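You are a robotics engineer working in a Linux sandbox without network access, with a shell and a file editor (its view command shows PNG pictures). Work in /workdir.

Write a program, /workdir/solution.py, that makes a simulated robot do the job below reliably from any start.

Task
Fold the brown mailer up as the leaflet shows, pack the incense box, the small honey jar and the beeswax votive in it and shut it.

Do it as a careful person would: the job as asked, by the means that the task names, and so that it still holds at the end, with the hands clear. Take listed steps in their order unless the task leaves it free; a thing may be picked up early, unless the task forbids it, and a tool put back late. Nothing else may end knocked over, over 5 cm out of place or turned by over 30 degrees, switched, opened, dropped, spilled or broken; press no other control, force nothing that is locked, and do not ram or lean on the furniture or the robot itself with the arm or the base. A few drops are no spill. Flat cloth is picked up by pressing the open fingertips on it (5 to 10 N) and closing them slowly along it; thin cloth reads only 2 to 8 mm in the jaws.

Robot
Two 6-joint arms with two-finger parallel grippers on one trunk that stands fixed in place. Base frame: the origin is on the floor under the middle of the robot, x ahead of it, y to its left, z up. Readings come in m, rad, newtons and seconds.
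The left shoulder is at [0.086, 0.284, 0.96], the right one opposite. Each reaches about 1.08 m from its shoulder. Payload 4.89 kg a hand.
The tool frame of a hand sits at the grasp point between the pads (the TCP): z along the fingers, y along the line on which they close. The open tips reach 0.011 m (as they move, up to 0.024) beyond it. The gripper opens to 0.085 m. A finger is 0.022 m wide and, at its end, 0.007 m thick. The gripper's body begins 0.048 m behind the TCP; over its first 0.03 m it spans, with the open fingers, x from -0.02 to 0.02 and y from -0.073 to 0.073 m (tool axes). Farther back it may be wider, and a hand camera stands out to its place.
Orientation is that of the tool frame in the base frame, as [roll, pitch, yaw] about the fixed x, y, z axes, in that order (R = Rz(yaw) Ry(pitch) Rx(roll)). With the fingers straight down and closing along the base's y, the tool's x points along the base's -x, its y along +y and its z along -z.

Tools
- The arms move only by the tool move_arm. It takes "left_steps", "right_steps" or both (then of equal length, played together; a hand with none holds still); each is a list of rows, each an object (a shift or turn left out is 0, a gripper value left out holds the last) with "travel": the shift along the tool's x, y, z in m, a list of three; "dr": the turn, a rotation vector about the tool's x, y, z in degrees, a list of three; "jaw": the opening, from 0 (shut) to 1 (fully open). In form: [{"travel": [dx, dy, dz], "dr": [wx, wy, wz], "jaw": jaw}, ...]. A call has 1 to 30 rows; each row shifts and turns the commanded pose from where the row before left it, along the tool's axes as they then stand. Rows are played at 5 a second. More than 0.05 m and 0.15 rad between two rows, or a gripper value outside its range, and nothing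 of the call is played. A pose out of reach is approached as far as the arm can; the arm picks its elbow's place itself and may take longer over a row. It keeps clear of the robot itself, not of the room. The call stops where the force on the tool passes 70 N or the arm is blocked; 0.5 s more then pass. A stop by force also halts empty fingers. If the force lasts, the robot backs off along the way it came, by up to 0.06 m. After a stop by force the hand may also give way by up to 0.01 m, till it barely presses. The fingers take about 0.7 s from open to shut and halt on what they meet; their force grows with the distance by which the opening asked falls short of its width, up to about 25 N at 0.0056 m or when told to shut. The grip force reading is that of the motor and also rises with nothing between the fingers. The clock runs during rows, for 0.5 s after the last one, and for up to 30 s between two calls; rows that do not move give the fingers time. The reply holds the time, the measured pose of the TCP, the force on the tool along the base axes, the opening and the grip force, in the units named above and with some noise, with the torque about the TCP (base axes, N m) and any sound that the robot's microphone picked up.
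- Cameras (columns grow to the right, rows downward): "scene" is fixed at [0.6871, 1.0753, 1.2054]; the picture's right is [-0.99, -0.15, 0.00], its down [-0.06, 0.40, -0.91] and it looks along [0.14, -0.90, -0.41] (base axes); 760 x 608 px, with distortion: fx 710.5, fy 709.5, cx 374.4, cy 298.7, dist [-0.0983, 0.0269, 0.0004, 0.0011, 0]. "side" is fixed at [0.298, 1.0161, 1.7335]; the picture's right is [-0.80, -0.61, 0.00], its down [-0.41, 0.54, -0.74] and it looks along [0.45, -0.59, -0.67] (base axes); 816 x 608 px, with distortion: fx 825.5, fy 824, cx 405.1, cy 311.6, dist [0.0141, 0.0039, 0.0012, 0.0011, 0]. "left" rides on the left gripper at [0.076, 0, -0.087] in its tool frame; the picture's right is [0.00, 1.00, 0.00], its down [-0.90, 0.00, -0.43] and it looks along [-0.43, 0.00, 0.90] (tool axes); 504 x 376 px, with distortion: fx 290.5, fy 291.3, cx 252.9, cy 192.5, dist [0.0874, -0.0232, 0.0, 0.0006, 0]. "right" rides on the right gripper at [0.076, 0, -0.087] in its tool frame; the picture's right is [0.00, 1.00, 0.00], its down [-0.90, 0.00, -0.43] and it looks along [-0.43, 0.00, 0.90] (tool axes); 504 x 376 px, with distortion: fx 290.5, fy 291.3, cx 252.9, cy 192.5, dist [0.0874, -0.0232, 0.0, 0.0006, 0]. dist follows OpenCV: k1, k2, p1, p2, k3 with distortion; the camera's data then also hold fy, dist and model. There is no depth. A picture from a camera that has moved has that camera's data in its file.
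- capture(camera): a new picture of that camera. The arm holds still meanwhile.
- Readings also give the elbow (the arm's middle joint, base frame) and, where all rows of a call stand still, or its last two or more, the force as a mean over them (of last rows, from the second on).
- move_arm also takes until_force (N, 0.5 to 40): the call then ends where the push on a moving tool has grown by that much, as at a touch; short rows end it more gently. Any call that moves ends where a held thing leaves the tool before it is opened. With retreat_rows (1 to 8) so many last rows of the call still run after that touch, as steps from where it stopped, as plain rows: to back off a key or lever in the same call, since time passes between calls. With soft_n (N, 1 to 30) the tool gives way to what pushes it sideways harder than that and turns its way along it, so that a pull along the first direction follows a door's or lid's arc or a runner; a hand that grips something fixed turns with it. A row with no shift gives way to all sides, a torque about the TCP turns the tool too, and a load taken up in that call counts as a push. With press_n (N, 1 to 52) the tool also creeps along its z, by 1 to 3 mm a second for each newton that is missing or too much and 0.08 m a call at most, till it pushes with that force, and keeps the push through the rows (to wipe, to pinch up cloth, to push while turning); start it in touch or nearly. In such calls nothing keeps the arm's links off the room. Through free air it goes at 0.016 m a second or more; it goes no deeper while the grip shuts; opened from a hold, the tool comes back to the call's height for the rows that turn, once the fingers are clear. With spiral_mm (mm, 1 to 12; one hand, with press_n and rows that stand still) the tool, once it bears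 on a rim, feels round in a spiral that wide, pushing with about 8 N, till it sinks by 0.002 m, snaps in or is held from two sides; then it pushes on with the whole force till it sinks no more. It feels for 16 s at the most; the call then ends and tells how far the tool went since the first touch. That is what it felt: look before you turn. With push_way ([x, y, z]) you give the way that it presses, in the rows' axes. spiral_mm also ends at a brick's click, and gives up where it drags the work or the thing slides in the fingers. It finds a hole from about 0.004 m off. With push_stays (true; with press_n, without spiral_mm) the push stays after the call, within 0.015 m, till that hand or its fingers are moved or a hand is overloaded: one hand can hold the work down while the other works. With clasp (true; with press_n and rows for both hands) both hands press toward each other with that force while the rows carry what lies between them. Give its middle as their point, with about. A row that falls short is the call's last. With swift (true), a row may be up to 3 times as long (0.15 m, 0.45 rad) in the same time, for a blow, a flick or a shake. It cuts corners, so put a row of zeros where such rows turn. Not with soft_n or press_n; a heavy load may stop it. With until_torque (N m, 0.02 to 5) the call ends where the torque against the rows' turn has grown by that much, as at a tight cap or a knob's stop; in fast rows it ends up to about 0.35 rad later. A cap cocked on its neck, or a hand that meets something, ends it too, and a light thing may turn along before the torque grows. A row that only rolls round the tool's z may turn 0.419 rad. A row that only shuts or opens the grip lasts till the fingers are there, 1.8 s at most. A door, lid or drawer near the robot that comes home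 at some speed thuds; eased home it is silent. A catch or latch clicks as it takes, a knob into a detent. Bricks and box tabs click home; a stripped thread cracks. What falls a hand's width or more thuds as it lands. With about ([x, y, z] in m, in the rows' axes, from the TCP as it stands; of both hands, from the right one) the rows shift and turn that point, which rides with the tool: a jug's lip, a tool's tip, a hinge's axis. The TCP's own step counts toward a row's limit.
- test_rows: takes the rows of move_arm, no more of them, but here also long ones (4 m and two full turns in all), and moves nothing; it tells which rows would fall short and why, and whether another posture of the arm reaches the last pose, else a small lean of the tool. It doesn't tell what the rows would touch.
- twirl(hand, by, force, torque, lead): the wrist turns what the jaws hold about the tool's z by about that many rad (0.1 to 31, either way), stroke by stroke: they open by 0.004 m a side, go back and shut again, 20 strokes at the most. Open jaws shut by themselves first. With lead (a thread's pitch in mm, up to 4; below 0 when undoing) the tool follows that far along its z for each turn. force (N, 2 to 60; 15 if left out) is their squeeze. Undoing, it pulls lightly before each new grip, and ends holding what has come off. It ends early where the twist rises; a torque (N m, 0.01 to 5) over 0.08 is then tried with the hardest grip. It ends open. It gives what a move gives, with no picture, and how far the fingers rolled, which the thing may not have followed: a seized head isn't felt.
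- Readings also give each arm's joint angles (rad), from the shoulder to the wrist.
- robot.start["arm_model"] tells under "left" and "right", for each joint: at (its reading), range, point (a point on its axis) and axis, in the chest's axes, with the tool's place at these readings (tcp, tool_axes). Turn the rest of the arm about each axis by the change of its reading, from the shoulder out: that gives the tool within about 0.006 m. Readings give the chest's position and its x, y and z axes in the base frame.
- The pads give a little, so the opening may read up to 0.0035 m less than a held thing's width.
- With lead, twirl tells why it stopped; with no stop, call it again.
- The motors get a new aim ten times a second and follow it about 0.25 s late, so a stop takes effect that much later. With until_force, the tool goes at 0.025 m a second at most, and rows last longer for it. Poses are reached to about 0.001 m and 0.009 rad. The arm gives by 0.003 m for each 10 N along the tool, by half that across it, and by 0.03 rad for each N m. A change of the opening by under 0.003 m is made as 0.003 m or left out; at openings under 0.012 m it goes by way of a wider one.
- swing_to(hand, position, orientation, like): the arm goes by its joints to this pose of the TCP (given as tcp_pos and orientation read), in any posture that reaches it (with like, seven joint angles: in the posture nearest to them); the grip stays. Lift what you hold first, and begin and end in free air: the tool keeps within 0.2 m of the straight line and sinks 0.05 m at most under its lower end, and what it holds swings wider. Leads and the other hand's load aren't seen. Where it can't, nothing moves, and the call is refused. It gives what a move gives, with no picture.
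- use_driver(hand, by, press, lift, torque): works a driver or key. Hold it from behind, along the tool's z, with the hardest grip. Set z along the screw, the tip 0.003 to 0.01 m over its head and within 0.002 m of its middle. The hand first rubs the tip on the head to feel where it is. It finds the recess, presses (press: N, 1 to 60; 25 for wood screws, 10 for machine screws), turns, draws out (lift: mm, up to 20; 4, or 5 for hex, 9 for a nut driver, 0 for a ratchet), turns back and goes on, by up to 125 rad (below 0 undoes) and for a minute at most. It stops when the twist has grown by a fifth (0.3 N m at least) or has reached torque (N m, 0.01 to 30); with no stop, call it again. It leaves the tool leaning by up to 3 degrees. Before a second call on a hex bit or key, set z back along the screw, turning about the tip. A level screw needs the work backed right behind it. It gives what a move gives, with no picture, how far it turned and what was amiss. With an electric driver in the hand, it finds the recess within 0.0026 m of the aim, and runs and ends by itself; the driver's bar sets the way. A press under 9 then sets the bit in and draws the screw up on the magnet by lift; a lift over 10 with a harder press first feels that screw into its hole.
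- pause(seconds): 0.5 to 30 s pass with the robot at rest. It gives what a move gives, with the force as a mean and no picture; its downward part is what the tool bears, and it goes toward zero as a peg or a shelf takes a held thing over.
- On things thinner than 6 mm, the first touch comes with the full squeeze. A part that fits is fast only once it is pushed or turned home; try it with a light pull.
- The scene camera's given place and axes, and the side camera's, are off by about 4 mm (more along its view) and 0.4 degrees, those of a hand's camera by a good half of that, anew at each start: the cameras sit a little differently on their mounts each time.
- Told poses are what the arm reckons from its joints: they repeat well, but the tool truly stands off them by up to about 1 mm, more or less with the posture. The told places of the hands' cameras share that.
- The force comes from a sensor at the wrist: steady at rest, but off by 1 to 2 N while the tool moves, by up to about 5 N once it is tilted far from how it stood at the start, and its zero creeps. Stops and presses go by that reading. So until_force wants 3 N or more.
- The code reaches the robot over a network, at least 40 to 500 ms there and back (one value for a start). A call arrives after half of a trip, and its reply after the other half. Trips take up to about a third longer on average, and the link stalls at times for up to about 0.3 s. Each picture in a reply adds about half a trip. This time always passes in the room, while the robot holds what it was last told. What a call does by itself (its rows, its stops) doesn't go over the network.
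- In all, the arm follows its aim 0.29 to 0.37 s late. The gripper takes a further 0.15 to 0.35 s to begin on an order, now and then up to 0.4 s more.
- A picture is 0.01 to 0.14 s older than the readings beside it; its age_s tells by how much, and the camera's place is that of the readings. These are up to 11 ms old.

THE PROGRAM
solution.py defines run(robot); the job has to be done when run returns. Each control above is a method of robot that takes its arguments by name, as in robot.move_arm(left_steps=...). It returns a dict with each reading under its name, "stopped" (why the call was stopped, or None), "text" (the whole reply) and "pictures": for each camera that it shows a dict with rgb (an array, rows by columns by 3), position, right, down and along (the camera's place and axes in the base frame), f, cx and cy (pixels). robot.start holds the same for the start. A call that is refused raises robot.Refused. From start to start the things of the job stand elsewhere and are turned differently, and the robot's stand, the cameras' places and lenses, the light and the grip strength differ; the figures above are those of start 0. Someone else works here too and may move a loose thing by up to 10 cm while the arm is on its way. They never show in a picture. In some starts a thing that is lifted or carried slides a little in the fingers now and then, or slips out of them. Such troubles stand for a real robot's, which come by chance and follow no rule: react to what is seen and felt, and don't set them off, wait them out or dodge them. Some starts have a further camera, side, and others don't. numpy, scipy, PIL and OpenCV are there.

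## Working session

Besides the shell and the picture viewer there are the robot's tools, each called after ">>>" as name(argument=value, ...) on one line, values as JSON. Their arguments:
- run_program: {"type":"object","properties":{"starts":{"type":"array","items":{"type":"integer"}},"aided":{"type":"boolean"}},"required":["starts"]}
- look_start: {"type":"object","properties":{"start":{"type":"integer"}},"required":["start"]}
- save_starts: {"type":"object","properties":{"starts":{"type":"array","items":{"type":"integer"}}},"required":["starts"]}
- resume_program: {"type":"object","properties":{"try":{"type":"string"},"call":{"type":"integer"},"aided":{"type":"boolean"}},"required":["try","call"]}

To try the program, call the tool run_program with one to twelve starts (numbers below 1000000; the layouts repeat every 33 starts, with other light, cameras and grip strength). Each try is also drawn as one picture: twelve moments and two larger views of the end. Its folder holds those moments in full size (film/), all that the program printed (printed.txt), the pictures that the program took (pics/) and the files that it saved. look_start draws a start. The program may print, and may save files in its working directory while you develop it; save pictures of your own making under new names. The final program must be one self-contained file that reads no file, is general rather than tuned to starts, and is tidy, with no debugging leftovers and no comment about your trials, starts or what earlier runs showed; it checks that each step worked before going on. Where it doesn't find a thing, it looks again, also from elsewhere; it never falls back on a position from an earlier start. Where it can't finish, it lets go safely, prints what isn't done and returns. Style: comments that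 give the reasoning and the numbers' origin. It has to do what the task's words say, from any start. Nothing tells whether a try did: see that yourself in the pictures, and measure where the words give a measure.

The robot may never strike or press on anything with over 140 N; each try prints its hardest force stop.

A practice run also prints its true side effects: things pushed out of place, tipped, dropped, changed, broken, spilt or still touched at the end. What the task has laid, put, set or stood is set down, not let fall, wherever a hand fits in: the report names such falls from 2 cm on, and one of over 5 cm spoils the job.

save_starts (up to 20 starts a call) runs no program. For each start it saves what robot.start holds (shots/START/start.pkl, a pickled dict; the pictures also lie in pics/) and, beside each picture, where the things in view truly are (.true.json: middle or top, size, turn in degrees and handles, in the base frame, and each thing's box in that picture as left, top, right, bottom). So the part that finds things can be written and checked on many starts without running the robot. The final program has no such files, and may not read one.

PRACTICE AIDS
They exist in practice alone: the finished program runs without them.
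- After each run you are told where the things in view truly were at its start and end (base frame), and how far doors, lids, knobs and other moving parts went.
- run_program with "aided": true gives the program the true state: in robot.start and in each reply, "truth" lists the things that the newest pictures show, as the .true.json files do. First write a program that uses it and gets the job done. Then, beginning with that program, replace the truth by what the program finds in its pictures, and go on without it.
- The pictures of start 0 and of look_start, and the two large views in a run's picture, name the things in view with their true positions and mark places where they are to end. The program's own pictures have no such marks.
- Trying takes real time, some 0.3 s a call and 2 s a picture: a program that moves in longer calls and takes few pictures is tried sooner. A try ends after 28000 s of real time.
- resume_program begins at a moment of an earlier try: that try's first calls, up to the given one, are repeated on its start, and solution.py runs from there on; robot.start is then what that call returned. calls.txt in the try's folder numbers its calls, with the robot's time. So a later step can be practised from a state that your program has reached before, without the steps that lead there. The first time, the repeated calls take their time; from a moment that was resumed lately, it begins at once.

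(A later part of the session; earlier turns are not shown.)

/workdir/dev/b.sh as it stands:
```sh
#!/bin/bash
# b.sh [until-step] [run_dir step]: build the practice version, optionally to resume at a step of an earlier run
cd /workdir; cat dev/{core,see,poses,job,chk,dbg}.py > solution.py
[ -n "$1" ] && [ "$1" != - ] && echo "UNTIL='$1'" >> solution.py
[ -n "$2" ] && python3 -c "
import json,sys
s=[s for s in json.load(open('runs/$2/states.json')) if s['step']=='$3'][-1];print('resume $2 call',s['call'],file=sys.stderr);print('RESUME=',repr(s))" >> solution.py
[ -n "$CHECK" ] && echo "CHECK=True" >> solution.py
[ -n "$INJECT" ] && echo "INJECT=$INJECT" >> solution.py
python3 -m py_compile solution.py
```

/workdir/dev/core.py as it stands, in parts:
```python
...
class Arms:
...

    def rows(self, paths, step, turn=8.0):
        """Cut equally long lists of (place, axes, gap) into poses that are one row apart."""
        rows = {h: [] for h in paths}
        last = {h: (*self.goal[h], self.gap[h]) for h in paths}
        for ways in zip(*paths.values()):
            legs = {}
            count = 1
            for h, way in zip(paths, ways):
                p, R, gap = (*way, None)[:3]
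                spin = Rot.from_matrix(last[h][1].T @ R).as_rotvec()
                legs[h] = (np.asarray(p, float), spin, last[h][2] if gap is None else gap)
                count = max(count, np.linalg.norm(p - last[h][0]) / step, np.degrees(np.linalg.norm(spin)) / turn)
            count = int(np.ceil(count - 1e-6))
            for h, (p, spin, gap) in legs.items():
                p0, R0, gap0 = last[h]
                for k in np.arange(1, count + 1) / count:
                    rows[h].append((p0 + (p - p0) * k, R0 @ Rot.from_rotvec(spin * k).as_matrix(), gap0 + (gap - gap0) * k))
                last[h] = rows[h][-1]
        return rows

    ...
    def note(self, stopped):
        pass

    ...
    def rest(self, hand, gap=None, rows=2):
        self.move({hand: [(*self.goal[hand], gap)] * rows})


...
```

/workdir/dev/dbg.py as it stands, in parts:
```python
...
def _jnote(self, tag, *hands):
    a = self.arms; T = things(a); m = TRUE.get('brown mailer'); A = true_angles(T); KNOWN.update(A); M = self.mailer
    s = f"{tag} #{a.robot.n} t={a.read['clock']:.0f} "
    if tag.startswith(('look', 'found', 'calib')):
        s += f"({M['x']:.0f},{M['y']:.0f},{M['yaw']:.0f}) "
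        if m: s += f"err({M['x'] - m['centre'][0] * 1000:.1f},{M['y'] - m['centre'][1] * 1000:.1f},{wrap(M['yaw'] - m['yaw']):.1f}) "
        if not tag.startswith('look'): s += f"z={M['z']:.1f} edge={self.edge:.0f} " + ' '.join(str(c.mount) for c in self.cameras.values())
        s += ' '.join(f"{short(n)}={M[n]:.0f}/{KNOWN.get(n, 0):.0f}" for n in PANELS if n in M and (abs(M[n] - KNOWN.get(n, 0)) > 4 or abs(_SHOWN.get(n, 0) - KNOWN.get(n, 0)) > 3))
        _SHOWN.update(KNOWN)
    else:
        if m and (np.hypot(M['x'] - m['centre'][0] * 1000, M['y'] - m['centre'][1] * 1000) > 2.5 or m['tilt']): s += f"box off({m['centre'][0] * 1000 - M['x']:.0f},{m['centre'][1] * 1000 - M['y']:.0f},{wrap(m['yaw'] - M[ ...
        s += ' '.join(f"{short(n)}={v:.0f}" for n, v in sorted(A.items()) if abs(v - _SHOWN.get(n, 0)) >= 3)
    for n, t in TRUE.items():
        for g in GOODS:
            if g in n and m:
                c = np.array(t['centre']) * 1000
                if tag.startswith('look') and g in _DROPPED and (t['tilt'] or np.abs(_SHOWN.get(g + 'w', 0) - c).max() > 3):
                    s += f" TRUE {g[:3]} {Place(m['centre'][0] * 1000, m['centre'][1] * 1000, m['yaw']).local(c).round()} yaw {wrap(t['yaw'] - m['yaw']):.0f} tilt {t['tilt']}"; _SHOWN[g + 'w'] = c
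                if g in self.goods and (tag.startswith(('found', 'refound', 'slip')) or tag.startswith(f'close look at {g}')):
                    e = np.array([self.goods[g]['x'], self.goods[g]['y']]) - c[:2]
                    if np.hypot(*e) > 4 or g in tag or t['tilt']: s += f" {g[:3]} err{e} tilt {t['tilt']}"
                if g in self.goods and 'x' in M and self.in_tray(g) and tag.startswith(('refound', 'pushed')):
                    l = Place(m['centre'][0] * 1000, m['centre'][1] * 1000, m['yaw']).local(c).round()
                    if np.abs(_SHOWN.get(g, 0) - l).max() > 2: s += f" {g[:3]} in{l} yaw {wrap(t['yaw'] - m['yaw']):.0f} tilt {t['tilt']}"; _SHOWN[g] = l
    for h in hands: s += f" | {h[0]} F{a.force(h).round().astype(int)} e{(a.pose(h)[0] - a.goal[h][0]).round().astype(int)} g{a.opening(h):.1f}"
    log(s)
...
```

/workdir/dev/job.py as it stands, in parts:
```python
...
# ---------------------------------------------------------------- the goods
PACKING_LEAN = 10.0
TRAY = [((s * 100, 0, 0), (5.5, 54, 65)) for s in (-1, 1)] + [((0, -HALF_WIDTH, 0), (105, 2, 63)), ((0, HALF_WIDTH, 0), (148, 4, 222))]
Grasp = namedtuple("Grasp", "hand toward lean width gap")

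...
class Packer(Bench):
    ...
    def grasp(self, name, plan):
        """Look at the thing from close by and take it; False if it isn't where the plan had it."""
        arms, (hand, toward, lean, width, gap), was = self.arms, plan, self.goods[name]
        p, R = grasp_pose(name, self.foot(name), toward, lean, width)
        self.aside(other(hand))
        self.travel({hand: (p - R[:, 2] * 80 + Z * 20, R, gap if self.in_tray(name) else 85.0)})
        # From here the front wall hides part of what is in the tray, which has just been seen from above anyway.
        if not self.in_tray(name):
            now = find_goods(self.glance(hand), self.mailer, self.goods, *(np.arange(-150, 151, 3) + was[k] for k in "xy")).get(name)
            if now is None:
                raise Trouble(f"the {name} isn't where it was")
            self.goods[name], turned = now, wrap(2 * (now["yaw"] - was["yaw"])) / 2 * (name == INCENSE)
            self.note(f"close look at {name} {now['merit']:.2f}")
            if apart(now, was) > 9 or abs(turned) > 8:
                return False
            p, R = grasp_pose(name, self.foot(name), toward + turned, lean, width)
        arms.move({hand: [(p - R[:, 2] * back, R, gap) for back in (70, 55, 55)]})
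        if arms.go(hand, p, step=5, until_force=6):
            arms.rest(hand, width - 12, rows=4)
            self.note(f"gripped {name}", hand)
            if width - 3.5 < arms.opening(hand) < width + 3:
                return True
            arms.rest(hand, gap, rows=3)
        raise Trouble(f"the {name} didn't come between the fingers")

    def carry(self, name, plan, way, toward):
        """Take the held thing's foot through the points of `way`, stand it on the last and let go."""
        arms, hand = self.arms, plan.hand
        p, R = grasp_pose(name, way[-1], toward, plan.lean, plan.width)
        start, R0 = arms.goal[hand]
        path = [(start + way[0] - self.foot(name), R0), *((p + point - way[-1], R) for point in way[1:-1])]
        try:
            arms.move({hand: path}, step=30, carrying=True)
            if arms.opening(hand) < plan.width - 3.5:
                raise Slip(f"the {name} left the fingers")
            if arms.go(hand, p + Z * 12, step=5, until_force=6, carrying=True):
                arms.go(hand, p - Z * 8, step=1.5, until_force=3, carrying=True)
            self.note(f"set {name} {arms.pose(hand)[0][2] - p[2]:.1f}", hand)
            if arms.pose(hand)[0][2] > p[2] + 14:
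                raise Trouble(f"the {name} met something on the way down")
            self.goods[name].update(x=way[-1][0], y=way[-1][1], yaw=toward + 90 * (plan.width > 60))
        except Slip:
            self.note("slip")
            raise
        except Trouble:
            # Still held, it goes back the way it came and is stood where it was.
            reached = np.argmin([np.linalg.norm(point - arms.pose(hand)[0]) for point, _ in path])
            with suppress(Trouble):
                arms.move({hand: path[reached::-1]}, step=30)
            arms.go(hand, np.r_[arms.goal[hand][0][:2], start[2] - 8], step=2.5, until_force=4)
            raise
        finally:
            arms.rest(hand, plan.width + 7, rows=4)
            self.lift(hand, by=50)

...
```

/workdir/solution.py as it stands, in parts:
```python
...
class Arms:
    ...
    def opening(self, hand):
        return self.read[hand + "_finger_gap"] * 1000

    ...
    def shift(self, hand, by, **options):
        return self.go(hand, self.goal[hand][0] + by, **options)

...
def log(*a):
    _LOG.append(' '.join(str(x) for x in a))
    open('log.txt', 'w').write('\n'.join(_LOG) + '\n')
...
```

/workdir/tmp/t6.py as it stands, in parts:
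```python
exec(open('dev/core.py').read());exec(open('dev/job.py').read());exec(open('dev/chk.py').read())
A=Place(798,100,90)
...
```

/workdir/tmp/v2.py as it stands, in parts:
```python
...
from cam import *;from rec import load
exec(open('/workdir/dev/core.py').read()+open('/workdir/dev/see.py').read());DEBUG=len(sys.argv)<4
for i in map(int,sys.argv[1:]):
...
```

```bash
cd /workdir && ls runs/049_start66/film | head -20; ls runs/049_start66/pics | head; cat dev/e21.py; cat dev/film.py
```

```text
00_0s.png
01_27s.png
02_49s.png
03_73s.png
04_97s.png
05_126s.png
06_153s.png
07_192s.png
08_240s.png
09_303s.png
10_378s.png
11_456s.png
000_left.json
000_left.png
000_right.json
000_right.png
000_scene.json
000_scene.png
000_side.json
000_side.png
003_left.json
003_left.png
_CASES = [(5, (0, 0, 0), 0), (4, (0, 4, 0), 0), (0, (0, -3, 0), 0), (0, (0, 0, 0), 1)]
def _tuck(self, _t=Job.tuck_flap):
    a = self.arms; hand = self.hands[0]
    if not _CASES: return _t(self)
    lag, off, crush = _CASES.pop(0); log('CASE', lag, off, crush); count = [0]
    def play(h, poses, **o):
        count[0] += 1
        if count[0] == 2 and crush: raise KeyError
        if count[0] == 3: raise Trouble('undo')
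        rows = a.rows({h: self.world(h, [(p + off, R, g) for p, R, g in poses])}, o.get('step', 40), o.get('turn', 8))[h]
        gaps = [a.gap[h]] * lag + [g for _, _, g in rows]; rows = rows + rows[-1:] * lag
        a.move({h: [(p, R, g) for (p, R, _), g in zip(rows, gaps)]}, step=20, turn=8.5)
    self.play = play
    try: _t(self)
    except KeyError: pass
    finally: del self.play
Job.tuck_flap = _tuck
_u = Job.until
Job.until = lambda self, d, a, c=None, tries=3: _u(self, d, a, c, 7 if tries == 5 else tries)
import sys,glob,cv2,numpy as np
# film.py run kind idx... : montage of frames
d=sorted(glob.glob('/workdir/runs/'+sys.argv[1]+'*'))[-1]
kind=sys.argv[2]
fs=sorted(glob.glob(d+'/film/*.png')) if kind=='film' else sorted(glob.glob(d+f'/pics/*{kind}.png'))
idx=[int(a) for a in sys.argv[3:]] or range(len(fs))
ims=[]
for i in idx:
    im=cv2.imread(fs[i]);im=cv2.resize(im,(640,int(640*im.shape[0]/im.shape[1])),interpolation=cv2.INTER_AREA if im.shape[1]>640 else cv2.INTER_CUBIC)
    cv2.putText(im,fs[i].split('/')[-1],(5,20),0,0.6,(0,255,255),2);ims.append(im)
H=max(i.shape[0] for i in ims);ims=[np.pad(i,((0,H-i.shape[0]),(0,0),(0,0))) for i in ims]
n=min(3,len(ims)) if len(ims)!=4 else 2
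while len(ims)%n: ims.append(np.zeros_like(ims[0]))
cv2.imwrite('/workdir/tmp/a.png',np.vstack([np.hstack(ims[j:j+n]) for j in range(0,len(ims),n)]));print(len(fs))
```

```bash
cd /workdir && cat > dev/e22.py <<'E'
def _rest(self, hand, gap=None, rows=2, _r=Arms.rest):
    if gap is None or abs(gap - 30) > 0.01: return _r(self, hand, gap, rows)
    for g in (42, 41, 40, 39, 38, 37, 36, 34, 39, 30, 39):
        _r(self, hand, 52, 3); f0 = self.read[hand + '_gripper_force']; o0 = self.opening(hand)
        _r(self, hand, g, 4); a = (self.opening(hand), self.read[hand + '_gripper_force'])
        _r(self, hand, g, 5)
        log(f'   cmd {g} (from {o0:.1f}, {f0}): {a[0]:.1f} {a[1]} then {self.opening(hand):.1f} {self.read[hand + "_gripper_force"]}')
    _r(self, hand, 70, 4); self.shift(hand, Z * 60)
    for g in (42, 39, 36):
        _r(self, hand, 70, 3); _r(self, hand, g, 4); a = (self.opening(hand), self.read[hand + '_gripper_force'])
        _r(self, hand, g, 5)
        log(f'   empty cmd {g}: {a[0]:.1f} {a[1]} then {self.opening(hand):.1f} {self.read[hand + "_gripper_force"]}')
    raise KeyError
Arms.rest = _rest
E
dev/b.sh lay && cat dev/e22.py >> solution.py
```

```text
(no output)
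```

>>> run_program(starts=[66,79,68,73], aided=true)

```text
start 66: the program ran to its end; ended at 122 s after 58 calls; force stops 0; side effects: none; picture: runs/050_start66/film.png
truly, at the start (base frame, m): brown mailer middle [0.764, 0.171, 0.741], turned -115.0 degrees; incense box middle [0.783, -0.085, 0.753], turned -32.0 degrees; brown mailer inside top [0.768, 0.17, 0.743], turned -115.0 degrees; small honey jar middle [0.937, 0.58, 0.759], turned -38.0 degrees; beeswax votive middle [0.847, 0.538, 0.756], turned -171.0 degrees; brown mailer left front ear middle [0.744, 0.317, 0.741], turned to -0.0 degrees (shut 90.0, open 0.0); brown mailer right inner wall middle [0.678, -0.01, 0.741], turned to 0.0 degrees (shut 90.0, open 0.0); brown mailer right front ear middle [0.638, 0.095, 0.741], turned to -0.0 degrees (shut 90.0, open 0.0); brown mailer right wall top middle [0.692, 0.02, 0.741], turned to 0.0 degrees (shut 90.0, open 0.0); brown mailer right outer wall middle [0.707, 0.05, 0.741], turned to -0.0 degrees (shut 90.0, open 0.0); brown mailer front wall middle [0.69, 0.207, 0.741], turned to -0.0 degrees (shut 90.0, open 0.0); brown mailer right back ear middle [0.785, 0.025, 0.741], turned to 0.0 degrees (shut 90.0, open 0.0); brown mailer left wall top middle [0.837, 0.323, 0.741], turned to 0.0 degrees (shut 90.0, open 0.0); brown mailer left outer wall middle [0.822, 0.292, 0.741], turned to -0.0 degrees (shut 90.0, open 0.0); brown mailer left inner wall middle [0.851, 0.353, 0.741], turned to 0.0 degrees (shut 90.0, open 0.0); brown mailer right lid wing middle [0.864, -0.003, 0.741], turned to 0.0 degrees (shut 90.0, open 0.0)
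truly, at the end (base frame, m): brown mailer middle [0.764, 0.171, 0.741], turned -115.0 degrees; incense box middle [0.782, -0.086, 0.753], turned -32.0 degrees; brown mailer inside top [0.768, 0.17, 0.743], turned -115.0 degrees; small honey jar middle [0.937, 0.58, 0.759], turned -38.0 degrees; beeswax votive middle [0.847, 0.538, 0.756], turned -171.0 degrees; brown mailer right back ear middle [0.785, 0.025, 0.741], turned to 0.0 degrees (shut 90.0, open 0.0); brown mailer right lid wing middle [0.864, -0.003, 0.741], turned to 0.0 degrees (shut 90.0, open 0.0); brown mailer right inner wall middle [0.678, -0.01, 0.741], turned to 0.0 degrees (shut 90.0, open 0.0); brown mailer right wall top middle [0.692, 0.02, 0.741], turned to 0.0 degrees (shut 90.0, open 0.0); brown mailer right outer wall middle [0.707, 0.05, 0.741], turned to -0.0 degrees (shut 90.0, open 0.0); brown mailer lid middle [0.913, 0.1, 0.741], turned to -0.0 degrees (shut 90.0, open 0.0); brown mailer back wall middle [0.839, 0.135, 0.741], turned to -0.0 degrees (shut 90.0, open 0.0); brown mailer right front ear middle [0.638, 0.095, 0.741], turned to -0.0 degrees (shut 90.0, open 0.0); brown mailer tuck flap middle [0.983, 0.067, 0.741], turned to -0.0 degrees (shut 90.0, open 0.0); brown mailer front wall middle [0.69, 0.207, 0.741], turned to -0.0 degrees (shut 90.0, open 0.0); brown mailer left lid wing middle [0.962, 0.204, 0.741], turned to 0.0 degrees (shut 90.0, open 0.0)
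truly, parts that move: brown mailer left front ear turns from 90 (shut) to 0 (open) degrees: -0 at the start, -0 to -0 on the way, -0 at the end; brown mailer right inner wall turns from 90 (shut) to 0 (open) degrees: 0 at the start, 0 to 0 on the way, 0 at the end; brown mailer right front ear turns from 90 (shut) to 0 (open) degrees: -0 at the start, -0 to -0 on the way, -0 at the end; brown mailer right wall top turns from 90 (shut) to 0 (open) degrees: 0 at the start, 0 to 0 on the way, 0 at the end; brown mailer right outer wall turns from 90 (shut) to 0 (open) degrees: -0 at the start, -0 to -0 on the way, -0 at the end; brown mailer front wall turns from 90 (shut) to 0 (open) degrees: -0 at the start, -0 to -0 on the way, -0 at the end; brown mailer right back ear turns from 90 (shut) to 0 (open) degrees: 0 at the start, 0 to 0 on the way, 0 at the end; brown mailer left wall top turns from 90 (shut) to 0 (open) degrees: 0 at the start, 0 to 0 on the way, 0 at the end

start 79: the program ran to its end; ended at 115 s after 58 calls; force stops 0; side effects: none; picture: runs/050_start79/film.png
truly, at the start (base frame, m): brown mailer middle [0.703, 0.104, 0.741], turned -103.0 degrees; incense box middle [0.795, -0.184, 0.753], turned 128.0 degrees; brown mailer inside top [0.707, 0.103, 0.743], turned -103.0 degrees; small honey jar middle [0.866, 0.457, 0.759], turned -13.0 degrees; beeswax votive middle [0.921, 0.298, 0.756], turned -118.0 degrees; brown mailer right inner wall middle [0.659, -0.093, 0.741], turned to 0.0 degrees (shut 90.0, open 0.0); brown mailer right front ear middle [0.597, 0.001, 0.741], turned to -0.0 degrees (shut 90.0, open 0.0); brown mailer right wall top middle [0.667, -0.06, 0.741], turned to 0.0 degrees (shut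 90.0, open 0.0); brown mailer right outer wall middle [0.674, -0.027, 0.741], turned to -0.0 degrees (shut 90.0, open 0.0); brown mailer right back ear middle [0.756, -0.034, 0.741], turned to 0.0 degrees (shut 90.0, open 0.0); brown mailer front wall middle [0.622, 0.122, 0.741], turned to -0.0 degrees (shut 90.0, open 0.0); brown mailer left front ear middle [0.65, 0.241, 0.741], turned to -0.0 degrees (shut 90.0, open 0.0); brown mailer left inner wall middle [0.747, 0.3, 0.741], turned to 0.0 degrees (shut 90.0, open 0.0); brown mailer left wall top middle [0.74, 0.267, 0.741], turned to 0.0 degrees (shut 90.0, open 0.0); brown mailer right lid wing middle [0.839, -0.044, 0.741], turned to 0.0 degrees (shut 90.0, open 0.0); brown mailer left outer wall middle [0.732, 0.234, 0.741], turned to -0.0 degrees (shut 90.0, open 0.0)
truly, at the end (base frame, m): brown mailer middle [0.703, 0.104, 0.741], turned -103.0 degrees; incense box middle [0.796, -0.183, 0.753], turned 128.0 degrees; brown mailer inside top [0.707, 0.103, 0.743], turned -103.0 degrees; small honey jar middle [0.866, 0.457, 0.759], turned -13.0 degrees; beeswax votive middle [0.921, 0.298, 0.756], turned -118.0 degrees; brown mailer right lid wing middle [0.839, -0.044, 0.741], turned to 0.0 degrees (shut 90.0, open 0.0); brown mailer right back ear middle [0.756, -0.034, 0.741], turned to 0.0 degrees (shut 90.0, open 0.0); brown mailer right inner wall middle [0.659, -0.093, 0.741], turned to 0.0 degrees (shut 90.0, open 0.0); brown mailer right wall top middle [0.667, -0.06, 0.741], turned to 0.0 degrees (shut 90.0, open 0.0); brown mailer right outer wall middle [0.674, -0.027, 0.741], turned to -0.0 degrees (shut 90.0, open 0.0); brown mailer lid middle [0.864, 0.068, 0.741], turned to -0.0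 degrees (shut 90.0, open 0.0); brown mailer back wall middle [0.784, 0.085, 0.741], turned to -0.0 degrees (shut 90.0, open 0.0); brown mailer right front ear middle [0.597, 0.001, 0.741], turned to -0.0 degrees (shut 90.0, open 0.0); brown mailer tuck flap middle [0.94, 0.051, 0.741], turned to -0.0 degrees (shut 90.0, open 0.0); brown mailer front wall middle [0.622, 0.122, 0.741], turned to -0.0 degrees (shut 90.0, open 0.0); brown mailer left front ear middle [0.65, 0.241, 0.741], turned to -0.0 degrees (shut 90.0, open 0.0)
truly, parts that move: brown mailer right inner wall turns from 90 (shut) to 0 (open) degrees: 0 at the start, 0 to 0 on the way, 0 at the end; brown mailer right front ear turns from 90 (shut) to 0 (open) degrees: -0 at the start, -0 to -0 on the way, -0 at the end; brown mailer right wall top turns from 90 (shut) to 0 (open) degrees: 0 at the start, 0 to 0 on the way, 0 at the end; brown mailer right outer wall turns from 90 (shut) to 0 (open) degrees: -0 at the start, -0 to -0 on the way, -0 at the end; brown mailer right back ear turns from 90 (shut) to 0 (open) degrees: 0 at the start, 0 to 0 on the way, 0 at the end; brown mailer front wall turns from 90 (shut) to 0 (open) degrees: -0 at the start, -0 to -0 on the way, -0 at the end; brown mailer left front ear turns from 90 (shut) to 0 (open) degrees: -0 at the start, -0 to -0 on the way, -0 at the end; brown mailer left inner wall turns from 90 (shut) to 0 (open) degrees: 0 at the start, 0 to 0 on the way, 0 at the end

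start 68: the program ran to its end; ended at 107 s after 58 calls; force stops 0; side effects: none; picture: runs/050_start68/film.png
truly, at the start (base frame, m): brown mailer middle [0.803, 0.332, 0.741], turned -137.0 degrees; incense box middle [0.907, -0.018, 0.753], turned -122.0 degrees; brown mailer inside top [0.806, 0.329, 0.743], turned -137.0 degrees; small honey jar middle [0.883, 0.607, 0.759], turned 157.0 degrees; beeswax votive middle [0.701, 0.505, 0.756], turned -46.0 degrees; brown mailer right inner wall middle [0.657, 0.194, 0.741], turned to 0.0 degrees (shut 90.0, open 0.0); brown mailer right wall top middle [0.681, 0.217, 0.741], turned to 0.0 degrees (shut 90.0, open 0.0); brown mailer right outer wall middle [0.706, 0.24, 0.741], turned to -0.0 degrees (shut 90.0, open 0.0); brown mailer right back ear middle [0.769, 0.188, 0.741], turned to 0.0 degrees (shut 90.0, open 0.0); brown mailer right lid wing middle [0.832, 0.133, 0.741], turned to 0.0 degrees (shut 90.0, open 0.0); brown mailer right front ear middle [0.658, 0.307, 0.741], turned to -0.0 degrees (shut 90.0, open 0.0)
truly, at the end (base frame, m): brown mailer middle [0.803, 0.332, 0.741], turned -137.0 degrees; incense box middle [0.836, 0.009, 0.753], turned -118.0 degrees; brown mailer inside top [0.806, 0.329, 0.743], turned -137.0 degrees; small honey jar middle [0.883, 0.607, 0.759], turned 157.0 degrees; beeswax votive middle [0.701, 0.505, 0.756], turned -46.0 degrees; brown mailer right lid wing middle [0.832, 0.133, 0.741], turned to 0.0 degrees (shut 90.0, open 0.0); brown mailer tuck flap middle [0.969, 0.155, 0.741], turned to -0.0 degrees (shut 90.0, open 0.0); brown mailer lid middle [0.916, 0.212, 0.741], turned to -0.0 degrees (shut 90.0, open 0.0);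 brown mailer right back ear middle [0.769, 0.188, 0.741], turned to 0.0 degrees (shut 90.0, open 0.0); mailer leaflet middle [1.148, 0.13, 0.873], turned -93.0 degrees; brown mailer back wall middle [0.86, 0.271, 0.741], turned to -0.0 degrees (shut 90.0, open 0.0); brown mailer left lid wing middle [0.999, 0.29, 0.741], turned to 0.0 degrees (shut 90.0, open 0.0); brown mailer right wall top middle [0.681, 0.217, 0.741], turned to 0.0 degrees (shut 90.0, open 0.0); brown mailer right inner wall middle [0.657, 0.194, 0.741], turned to 0.0 degrees (shut 90.0, open 0.0); brown mailer right outer wall middle [0.706, 0.24, 0.741], turned to -0.0 degrees (shut 90.0, open 0.0); brown mailer right front ear middle [0.658, 0.307, 0.741], turned to -0.0 degrees (shut 90.0, open 0.0)
truly, parts that move: brown mailer right inner wall turns from 90 (shut) to 0 (open) degrees: 0 at the start, 0 to 0 on the way, 0 at the end; brown mailer right wall top turns from 90 (shut) to 0 (open) degrees: 0 at the start, 0 to 0 on the way, 0 at the end; brown mailer right outer wall turns from 90 (shut) to 0 (open) degrees: -0 at the start, -0 to -0 on the way, -0 at the end; brown mailer right back ear turns from 90 (shut) to 0 (open) degrees: 0 at the start, 0 to 0 on the way, 0 at the end; brown mailer right lid wing turns from 90 (shut) to 0 (open) degrees: 0 at the start, 0 to 0 on the way, 0 at the end; brown mailer right front ear turns from 90 (shut) to 0 (open) degrees: -0 at the start, -0 to -0 on the way, -0 at the end; brown mailer front wall turns from 90 (shut) to 0 (open) degrees: -0 at the start, -0 to -0 on the way, -0 at the end; brown mailer left front ear turns from 90 (shut) to 0 (open) degrees: -0 at the start, -0 to -0 on the way, -0 at the end

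start 73: the program ran to its end; ended at 105 s after 58 calls; force stops 0; side effects: none; picture: runs/050_start73/film.png
truly, at the start (base frame, m): brown mailer middle [0.757, 0.182, 0.741], turned -92.0 degrees; incense box middle [0.918, -0.083, 0.753], turned -110.0 degrees; brown mailer inside top [0.761, 0.182, 0.743], turned -92.0 degrees; small honey jar middle [0.835, 0.632, 0.759], turned 112.0 degrees; beeswax votive middle [0.772, 0.501, 0.756], turned 96.0 degrees; brown mailer right front ear middle [0.671, 0.062, 0.741], turned to -0.0 degrees (shut 90.0, open 0.0); brown mailer right inner wall middle [0.75, -0.019, 0.741], turned to 0.0 degrees (shut 90.0, open 0.0); brown mailer right wall top middle [0.751, 0.014, 0.741], turned to 0.0 degrees (shut 90.0, open 0.0); brown mailer right outer wall middle [0.752, 0.048, 0.741], turned to -0.0 degrees (shut 90.0, open 0.0); brown mailer left front ear middle [0.68, 0.308, 0.741], turned to -0.0 degrees (shut 90.0, open 0.0); brown mailer front wall middle [0.674, 0.185, 0.741], turned to -0.0 degrees (shut 90.0, open 0.0); brown mailer right back ear middle [0.834, 0.056, 0.741], turned to 0.0 degrees (shut 90.0, open 0.0); brown mailer left inner wall middle [0.764, 0.383, 0.741], turned to 0.0 degrees (shut 90.0, open 0.0); brown mailer left wall top middle [0.763, 0.35, 0.741], turned to 0.0 degrees (shut 90.0, open 0.0); brown mailer left outer wall middle [0.762, 0.316, 0.741], turned to -0.0 degrees (shut 90.0, open 0.0); brown mailer back wall middle [0.84, 0.179, 0.741], turned to -0.0 degrees (shut 90.0, open 0.0)
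truly, at the end (base frame, m): brown mailer middle [0.757, 0.182, 0.741], turned -92.0 degrees; incense box middle [0.917, -0.083, 0.753], turned -110.0 degrees; brown mailer inside top [0.761, 0.182, 0.743], turned -92.0 degrees; small honey jar middle [0.835, 0.632, 0.759], turned 112.0 degrees; beeswax votive middle [0.772, 0.501, 0.756], turned 96.0 degrees; brown mailer right lid wing middle [0.917, 0.062, 0.741], turned to 0.0 degrees (shut 90.0, open 0.0); brown mailer right back ear middle [0.834, 0.056, 0.741], turned to 0.0 degrees (shut 90.0, open 0.0); brown mailer right inner wall middle [0.75, -0.019, 0.741], turned to 0.0 degrees (shut 90.0, open 0.0); brown mailer right wall top middle [0.751, 0.014, 0.741], turned to 0.0 degrees (shut 90.0, open 0.0); brown mailer right outer wall middle [0.752, 0.048, 0.741], turned to -0.0 degrees (shut 90.0, open 0.0); brown mailer lid middle [0.921, 0.176, 0.741], turned to -0.0 degrees (shut 90.0, open 0.0); brown mailer tuck flap middle [0.999, 0.173, 0.741], turned to -0.0 degrees (shut 90.0, open 0.0); brown mailer back wall middle [0.84, 0.179, 0.741], turned to -0.0 degrees (shut 90.0, open 0.0); brown mailer right front ear middle [0.671, 0.062, 0.741], turned to -0.0 degrees (shut 90.0, open 0.0); brown mailer left front ear middle [0.68, 0.308, 0.741], turned to -0.0 degrees (shut 90.0, open 0.0); brown mailer front wall middle [0.674, 0.185, 0.741], turned to -0.0 degrees (shut 90.0, open 0.0)
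truly, parts that move: brown mailer right front ear turns from 90 (shut) to 0 (open) degrees: -0 at the start, -0 to -0 on the way, -0 at the end; brown mailer right inner wall turns from 90 (shut) to 0 (open) degrees: 0 at the start, 0 to 0 on the way, 0 at the end; brown mailer right wall top turns from 90 (shut) to 0 (open) degrees: 0 at the start, 0 to 0 on the way, 0 at the end; brown mailer right outer wall turns from 90 (shut) to 0 (open) degrees: -0 at the start, -0 to -0 on the way, -0 at the end; brown mailer left front ear turns from 90 (shut) to 0 (open) degrees: -0 at the start, -0 to -0 on the way, -0 at the end; brown mailer front wall turns from 90 (shut) to 0 (open) degrees: -0 at the start, -0 to -0 on the way, -0 at the end; brown mailer right back ear turns from 90 (shut) to 0 (open) degrees: 0 at the start, 0 to 0 on the way, 0 at the end; brown mailer left inner wall turns from 90 (shut) to 0 (open) degrees: 0 at the start, 0 to 0 on the way, 0 at the end
```

```bash
cd /workdir && for s in 66 79 68 73; do echo "== $s"; grep -E "cmd|heard|text" runs/050_start$s/log.txt; done
```

```text
== 66
   cmd 42 (from 52.1, 0.0): 42.4 0.1 then 42.4 0.1
   cmd 41 (from 52.4, 0.1): 42.1 2.1 then 42.1 1.3
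   cmd 40 (from 51.6, 0.0): 41.6 5.9 then 41.6 5.8
   cmd 39 (from 52.1, 0.0): 41.6 7.9 then 41.6 8.3
   cmd 38 (from 52.1, 0.1): 41.6 12.6 then 41.6 12.6
   cmd 37 (from 51.6, 0.2): 41.3 15.6 then 41.3 15.4
   cmd 36 (from 52.4, 0.0): 41.3 19.9 then 41.3 19.7
   cmd 34 (from 52.4, 0.0): 40.8 24.8 then 40.8 24.5
   cmd 39 (from 52.9, 0.1): 41.3 8.7 then 41.3 7.3
   cmd 30 (from 52.9, 0.0): 39.2 34.3 then 39.2 34.3
   cmd 39 (from 52.1, 0.1): 40.0 3.6 then 40.0 3.0
   empty cmd 42: 41.6 0.0 then 41.6 0.1
   empty cmd 39: 38.9 0.2 then 38.9 0.1
   empty cmd 36: 35.6 0.1 then 35.6 0.1
== 79
   cmd 42 (from 52.5, 0.0): 42.5 0.2 then 42.5 0.0
   cmd 41 (from 52.5, 0.2): 42.2 1.9 then 42.2 1.5
   cmd 40 (from 51.4, 0.0): 41.4 5.8 then 41.4 5.3
   cmd 39 (from 52.5, 0.2): 41.4 6.8 then 41.4 6.3
   cmd 38 (from 52.2, 0.0): 41.4 9.6 then 41.4 9.7
   cmd 37 (from 52.2, 0.2): 41.1 13.2 then 41.1 13.1
   cmd 36 (from 52.5, 0.1): 41.1 16.8 then 41.1 16.6
   cmd 34 (from 52.5, 0.1): 41.1 21.0 then 41.1 21.0
   cmd 39 (from 52.2, 0.0): 41.4 6.6 then 41.4 6.9
   cmd 30 (from 52.2, 0.2): 40.0 31.7 then 40.0 31.6
   cmd 39 (from 52.2, 0.0): 40.7 5.1 then 40.7 5.1
   empty cmd 42: 42.5 0.1 then 42.5 0.0
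   empty cmd 39: 39.2 0.1 then 39.2 0.1
   empty cmd 36: 36.3 0.0 then 36.3 0.0
== 68
   cmd 42 (from 52.2, 0.0): 42.2 0.1 then 42.2 0.0
   cmd 41 (from 52.2, 0.0): 41.1 0.1 then 41.1 0.1
   cmd 40 (from 52.2, 0.0): 40.0 0.0 then 40.0 0.1
   cmd 39 (from 52.2, 0.1): 39.2 0.1 then 39.2 0.0
   cmd 38 (from 52.2, 0.0): 38.1 0.0 then 38.1 0.0
   cmd 37 (from 52.2, 0.1): 37.4 0.0 then 37.4 0.0
   cmd 36 (from 52.2, 0.0): 35.9 0.0 then 35.9 0.1
   cmd 34 (from 52.2, 0.1): 34.0 0.1 then 34.0 0.0
   cmd 39 (from 52.2, 0.1): 39.2 0.1 then 39.2 0.0
   cmd 30 (from 52.2, 0.1): 30.0 0.0 then 30.0 0.1
   cmd 39 (from 52.2, 0.0): 39.2 0.0 then 39.2 0.0
   empty cmd 42: 42.2 0.2 then 42.2 0.2
   empty cmd 39: 39.2 0.1 then 39.2 0.0
   empty cmd 36: 35.9 0.1 then 35.9 0.1
== 73
   cmd 42 (from 52.2, 0.1): 42.5 0.6 then 42.5 0.2
   cmd 41 (from 52.5, 0.1): 42.2 1.5 then 42.2 1.2
   cmd 40 (from 52.2, 0.0): 41.4 3.9 then 41.4 3.9
   cmd 39 (from 52.5, 0.1): 41.4 7.5 then 41.4 8.2
   cmd 38 (from 52.2, 0.1): 41.1 12.2 then 41.1 12.1
   cmd 37 (from 51.4, 0.0): 41.1 13.7 then 41.1 13.2
   cmd 36 (from 52.9, 0.0): 41.1 14.7 then 41.1 14.5
   cmd 34 (from 52.9, 0.0): 41.1 23.1 then 41.1 23.2
   cmd 39 (from 52.2, 0.0): 41.4 8.2 then 41.4 8.3
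   cmd 30 (from 52.2, 0.1): 41.1 23.7 then 41.1 23.5
   cmd 39 (from 52.2, 0.1): 41.4 7.9 then 41.4 8.9
   empty cmd 42: 42.2 0.1 then 42.2 0.0
   empty cmd 39: 38.9 0.1 then 38.9 0.1
   empty cmd 36: 35.9 0.1 then 35.9 0.1
```

```bash
cd /workdir && python3 - <<'E'
import re
p='dev/job.py'; s=open(p).read()
s=s.replace("""            arms.rest(hand, width - 12, rows=4)
            self.note(f"gripped {name}", hand)
            if width - 3.5 < arms.opening(hand) < width + 3:
                return True""","""            arms.rest(hand, width - SQUEEZE, rows=4)
            self.note(f"gripped {name}", hand)
            if arms.holds(hand, width):
                return True""")
s=s.replace("""            if arms.opening(hand) < plan.width - 3.5:
""","""            if not arms.holds(hand, plan.width):
""")
s=s.replace("PACKING_LEAN = 10.0\n","PACKING_LEAN = 10.0\nSQUEEZE = 5.0\n")
open(p,'w').write(s)
p='dev/core.py'; s=open(p).read()
s=s.replace('''    def rows(self, paths''','''    def holds(self, hand, width):
        """Whether the jaws bear on something of that width; the pads give by up to 3.5 mm."""
        return abs(self.opening(hand) - width) < 3.5 and self.read[hand + "_gripper_force"] > 2

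    def rows(self, paths''')
open(p,'w').write(s)
p='dev/dbg.py'; s=open(p).read()
s=s.replace('''g{a.opening(h):.1f}"''','''g{a.opening(h):.1f}/{a.read[h + '_gripper_force']:.0f}N"''')
open(p,'w').write(s)
E
dev/b.sh - && cat dev/brief.py
```

```text
# brief.py run : one short block per start
import sys,glob,re
for d in sorted(glob.glob(f'/workdir/runs/{sys.argv[1]}_*')):
    L=open(d+'/log.txt').read().split('\n');t='\n'.join(L)
    steps=[l for l in L if l.startswith('===')];print('==',d.split('/')[-1],steps[-1],(re.findall(r't=(\d+)',t) or [''])[-1]+'s')
    step=''
    for l in L:
        if l.startswith('==='):step=l[4:].split(' #')[0]
        if re.search(r'CLOSE|INJECT|TRUE|low look|^slide|slip|retry|leant|Trouble|Mishap|Error|tilt [1-9]\d| fit \d+ 0\.[0-5]|err\[ *-?\d\d|err\[.* -?\d\d',l) or ('STOP' in l and 'left the tool' not in l) or ('text:' in l and 'click' not in l):
            print(f'   [{step}]',re.sub(r' +',' ',l)[:int(sys.argv[2]) if len(sys.argv)>2 else 170])
```

>>> run_program(starts=[66,81,84,87,88,90,91,92,94,96,98], aided=true)

```text
start 66: the program ran to its end; ended at 836 s after 345 calls; force stops 0; side effects: none; picture: runs/051_start66/film.png
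truly, at the start (base frame, m): brown mailer middle [0.764, 0.171, 0.741], turned -115.0 degrees; incense box middle [0.783, -0.085, 0.753], turned -32.0 degrees; brown mailer inside top [0.768, 0.17, 0.743], turned -115.0 degrees; small honey jar middle [0.937, 0.58, 0.759], turned -38.0 degrees; beeswax votive middle [0.847, 0.538, 0.756], turned -171.0 degrees; brown mailer left front ear middle [0.744, 0.317, 0.741], turned to -0.0 degrees (shut 90.0, open 0.0); brown mailer right inner wall middle [0.678, -0.01, 0.741], turned to 0.0 degrees (shut 90.0, open 0.0); brown mailer right front ear middle [0.638, 0.095, 0.741], turned to -0.0 degrees (shut 90.0, open 0.0); brown mailer right wall top middle [0.692, 0.02, 0.741], turned to 0.0 degrees (shut 90.0, open 0.0); brown mailer right outer wall middle [0.707, 0.05, 0.741], turned to -0.0 degrees (shut 90.0, open 0.0); brown mailer front wall middle [0.69, 0.207, 0.741], turned to -0.0 degrees (shut 90.0, open 0.0); brown mailer right back ear middle [0.785, 0.025, 0.741], turned to 0.0 degrees (shut 90.0, open 0.0); brown mailer left wall top middle [0.837, 0.323, 0.741], turned to 0.0 degrees (shut 90.0, open 0.0); brown mailer left outer wall middle [0.822, 0.292, 0.741], turned to -0.0 degrees (shut 90.0, open 0.0); brown mailer left inner wall middle [0.851, 0.353, 0.741], turned to 0.0 degrees (shut 90.0, open 0.0); brown mailer right lid wing middle [0.864, -0.003, 0.741], turned to 0.0 degrees (shut 90.0, open 0.0)
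truly, at the end (base frame, m): brown mailer middle [0.697, 0.097, 0.741], turned -90.0 degrees; incense box middle [0.701, 0.038, 0.756], turned -1.0 degrees; brown mailer inside top [0.701, 0.097, 0.743], turned -90.0 degrees; small honey jar middle [0.684, 0.148, 0.762], turned -58.0 degrees; beeswax votive middle [0.716, 0.097, 0.76], turned 169.0 degrees; brown mailer right wall top middle [0.696, -0.003, 0.803], turned to 81.2 degrees (shut 90.0, open 0.0); brown mailer left wall top middle [0.697, 0.197, 0.803], turned to 83.3 degrees (shut 90.0, open 0.0); brown mailer right front ear middle [0.666, -0.003, 0.771], turned to 89.5 degrees (shut 90.0, open 0.0); brown mailer left front ear middle [0.667, 0.197, 0.771], turned to 89.5 degrees (shut 90.0, open 0.0); brown mailer right outer wall middle [0.696, -0.007, 0.772], turned to 89.6 degrees (shut 90.0, open 0.0); brown mailer right inner wall middle [0.696, 0.0, 0.774], turned to 98.0 degrees (shut 90.0, open 0.0); brown mailer right lid wing middle [0.697, 0.004, 0.778], turned to 89.0 degrees (shut 90.0, open 0.0); brown mailer left outer wall middle [0.697, 0.2, 0.772], turned to 89.6 degrees (shut 90.0, open 0.0); brown mailer left lid wing middle [0.698, 0.189, 0.778], turned to 89.0 degrees (shut 90.0, open 0.0); brown mailer left inner wall middle [0.697, 0.193, 0.773], turned to 96.0 degrees (shut 90.0, open 0.0); brown mailer right back ear middle [0.725, -0.003, 0.77], turned to 89.5 degrees (shut 90.0, open 0.0)
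truly, parts that move: brown mailer left front ear turns from 90 (shut) to 0 (open) degrees: -0 at the start, -78.8 to 152.8 on the way, 89.5 at the end; brown mailer right inner wall turns from 90 (shut) to 0 (open) degrees: 0 at the start, 0 to 106.1 on the way, 98 at the end; brown mailer right front ear turns from 90 (shut) to 0 (open) degrees: -0 at the start, -78.8 to 153.5 on the way, 89.5 at the end; brown mailer right wall top turns from 90 (shut) to 0 (open) degrees: 0 at the start, 0 to 98.5 on the way, 81.2 at the end; brown mailer right outer wall turns from 90 (shut) to 0 (open) degrees: -0 at the start, -0 to 90.1 on the way, 89.6 at the end; brown mailer front wall turns from 90 (shut) to 0 (open) degrees: -0 at the start, -0 to 163.1 on the way, 89.2 at the end; brown mailer right back ear turns from 90 (shut) to 0 (open) degrees: 0 at the start, -78.8 to 156.1 on the way, 89.5 at the end; brown mailer left wall top turns from 90 (shut) to 0 (open) degrees: 0 at the start, 0 to 97.5 on the way, 83.3 at the end

start 81: the program ran to its end; ended at 769 s after 353 calls; force stops 0; side effects: none; picture: runs/051_start81/film.png
truly, at the start (base frame, m): brown mailer middle [0.778, 0.237, 0.741], turned -119.0 degrees; incense box middle [0.792, -0.02, 0.753], turned 0.0 degrees; brown mailer inside top [0.782, 0.235, 0.743], turned -119.0 degrees; small honey jar middle [0.708, 0.645, 0.759], turned -1.0 degrees; beeswax votive middle [0.878, 0.674, 0.756], turned 75.0 degrees; brown mailer right inner wall middle [0.679, 0.062, 0.741], turned to 0.0 degrees (shut 90.0, open 0.0); brown mailer right wall top middle [0.696, 0.091, 0.741], turned to 0.0 degrees (shut 90.0, open 0.0); brown mailer right outer wall middle [0.712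, 0.121, 0.741], turned to -0.0 degrees (shut 90.0, open 0.0); brown mailer right front ear middle [0.647, 0.17, 0.741], turned to -0.0 degrees (shut 90.0, open 0.0); brown mailer right back ear middle [0.789, 0.09, 0.741], turned to 0.0 degrees (shut 90.0, open 0.0); brown mailer front wall middle [0.706, 0.278, 0.741], turned to -0.0 degrees (shut 90.0, open 0.0); brown mailer left front ear middle [0.768, 0.384, 0.741], turned to -0.0 degrees (shut 90.0, open 0.0)
truly, at the end (base frame, m): brown mailer middle [0.7, 0.098, 0.741], turned -91.0 degrees; incense box middle [0.703, 0.039, 0.756], turned -2.0 degrees; brown mailer inside top [0.704, 0.098, 0.743], turned -91.0 degrees; small honey jar middle [0.688, 0.146, 0.762], turned -33.0 degrees; beeswax votive middle [0.718, 0.098, 0.76], turned 45.0 degrees; brown mailer right wall top middle [0.699, -0.002, 0.803], turned to 80.5 degrees (shut 90.0, open 0.0); brown mailer left wall top middle [0.702, 0.198, 0.803], turned to 82.5 degrees (shut 90.0, open 0.0); brown mailer right front ear middle [0.669, -0.002, 0.771], turned to 89.5 degrees (shut 90.0, open 0.0); brown mailer left front ear middle [0.672, 0.199, 0.771], turned to 89.5 degrees (shut 90.0, open 0.0); brown mailer right outer wall middle [0.699, -0.005, 0.772], turned to 89.6 degrees (shut 90.0, open 0.0); brown mailer right inner wall middle [0.699, 0.002, 0.774], turned to 98.7 degrees (shut 90.0, open 0.0); brown mailer right lid wing middle [0.701, 0.006, 0.778], turned to 89.0 degrees (shut 90.0, open 0.0); brown mailer left outer wall middle [0.702, 0.202, 0.772], turned to 89.6 degrees (shut 90.0, open 0.0); brown mailer left inner wall middle [0.702, 0.195, 0.773], turned to 96.8 degrees (shut 90.0, open 0.0); brown mailer left lid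 wing middle [0.703, 0.19, 0.778], turned to 89.8 degrees (shut 90.0, open 0.0); brown mailer right back ear middle [0.728, -0.002, 0.77], turned to 89.5 degrees (shut 90.0, open 0.0)
truly, parts that move: brown mailer right inner wall turns from 90 (shut) to 0 (open) degrees: 0 at the start, 0 to 106.8 on the way, 98.7 at the end; brown mailer right wall top turns from 90 (shut) to 0 (open) degrees: 0 at the start, 0 to 99.1 on the way, 80.5 at the end; brown mailer right outer wall turns from 90 (shut) to 0 (open) degrees: -0 at the start, -0 to 90.3 on the way, 89.6 at the end; brown mailer right front ear turns from 90 (shut) to 0 (open) degrees: -0 at the start, -78.8 to 153.3 on the way, 89.5 at the end; brown mailer right back ear turns from 90 (shut) to 0 (open) degrees: 0 at the start, -78.8 to 155.8 on the way, 89.5 at the end; brown mailer front wall turns from 90 (shut) to 0 (open) degrees: -0 at the start, -0 to 163.4 on the way, 89.2 at the end; brown mailer left front ear turns from 90 (shut) to 0 (open) degrees: -0 at the start, -78.8 to 150.8 on the way, 89.5 at the end; brown mailer back wall turns from 90 (shut) to 0 (open) degrees: -0 at the start, -0 to 163 on the way, 91.3 at the end

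start 84: the program ran to its end; ended at 752 s after 360 calls; force stops 0; side effects: none; picture: runs/051_start84/film.png
truly, at the start (base frame, m): brown mailer middle [0.746, 0.275, 0.741], turned -121.0 degrees; incense box middle [0.757, 0.039, 0.753], turned -100.0 degrees; brown mailer inside top [0.75, 0.273, 0.743], turned -121.0 degrees; small honey jar middle [0.875, 0.505, 0.759], turned 15.0 degrees; beeswax votive middle [0.943, 0.402, 0.756], turned 141.0 degrees; brown mailer left front ear middle [0.739, 0.422, 0.741], turned to -0.0 degrees (shut 90.0, open 0.0); brown mailer front wall middle [0.675, 0.317, 0.741], turned to -0.0 degrees (shut 90.0, open 0.0); brown mailer right inner wall middle [0.644, 0.102, 0.741], turned to 0.0 degrees (shut 90.0, open 0.0); brown mailer right wall top middle [0.661, 0.13, 0.741], turned to 0.0 degrees (shut 90.0, open 0.0); brown mailer left outer wall middle [0.815, 0.39, 0.741], turned to -0.0 degrees (shut 90.0, open 0.0); brown mailer left wall top middle [0.832, 0.42, 0.741], turned to 0.0 degrees (shut 90.0, open 0.0); brown mailer right front ear middle [0.614, 0.211, 0.741], turned to -0.0 degrees (shut 90.0, open 0.0); brown mailer right outer wall middle [0.678, 0.16, 0.741], turned to -0.0 degrees (shut 90.0, open 0.0); brown mailer left inner wall middle [0.849, 0.448, 0.741], turned to 0.0 degrees (shut 90.0, open 0.0); brown mailer right back ear middle [0.754, 0.128, 0.741], turned to 0.0 degrees (shut 90.0, open 0.0); brown mailer right lid wing middle [0.83, 0.093, 0.741], turned to 0.0 degrees (shut 90.0, open 0.0)
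truly, at the end (base frame, m): brown mailer middle [0.704, 0.098, 0.741], turned -91.0 degrees; incense box middle [0.707, 0.039, 0.756], turned 178.0 degrees; brown mailer inside top [0.708, 0.098, 0.743], turned -91.0 degrees; small honey jar middle [0.693, 0.148, 0.762], turned -25.0 degrees; beeswax votive middle [0.721, 0.098, 0.76], turned 132.0 degrees; brown mailer right wall top middle [0.703, -0.002, 0.803], turned to 81.6 degrees (shut 90.0, open 0.0); brown mailer left wall top middle [0.705, 0.198, 0.803], turned to 82.8 degrees (shut 90.0, open 0.0); brown mailer right front ear middle [0.673, -0.002, 0.771], turned to 89.5 degrees (shut 90.0, open 0.0); brown mailer left front ear middle [0.675, 0.199, 0.771], turned to 89.5 degrees (shut 90.0, open 0.0); brown mailer right outer wall middle [0.703, -0.005, 0.772], turned to 89.6 degrees (shut 90.0, open 0.0); brown mailer left outer wall middle [0.705, 0.202, 0.772], turned to 89.6 degrees (shut 90.0, open 0.0); brown mailer right inner wall middle [0.703, 0.002, 0.774], turned to 97.6 degrees (shut 90.0, open 0.0); brown mailer right lid wing middle [0.704, 0.006, 0.778], turned to 89.0 degrees (shut 90.0, open 0.0); brown mailer left lid wing middle [0.706, 0.191, 0.778], turned to 89.0 degrees (shut 90.0, open 0.0); brown mailer left inner wall middle [0.705, 0.195, 0.773], turned to 96.5 degrees (shut 90.0, open 0.0); brown mailer right back ear middle [0.732, -0.002, 0.77], turned to 89.5 degrees (shut 90.0, open 0.0)
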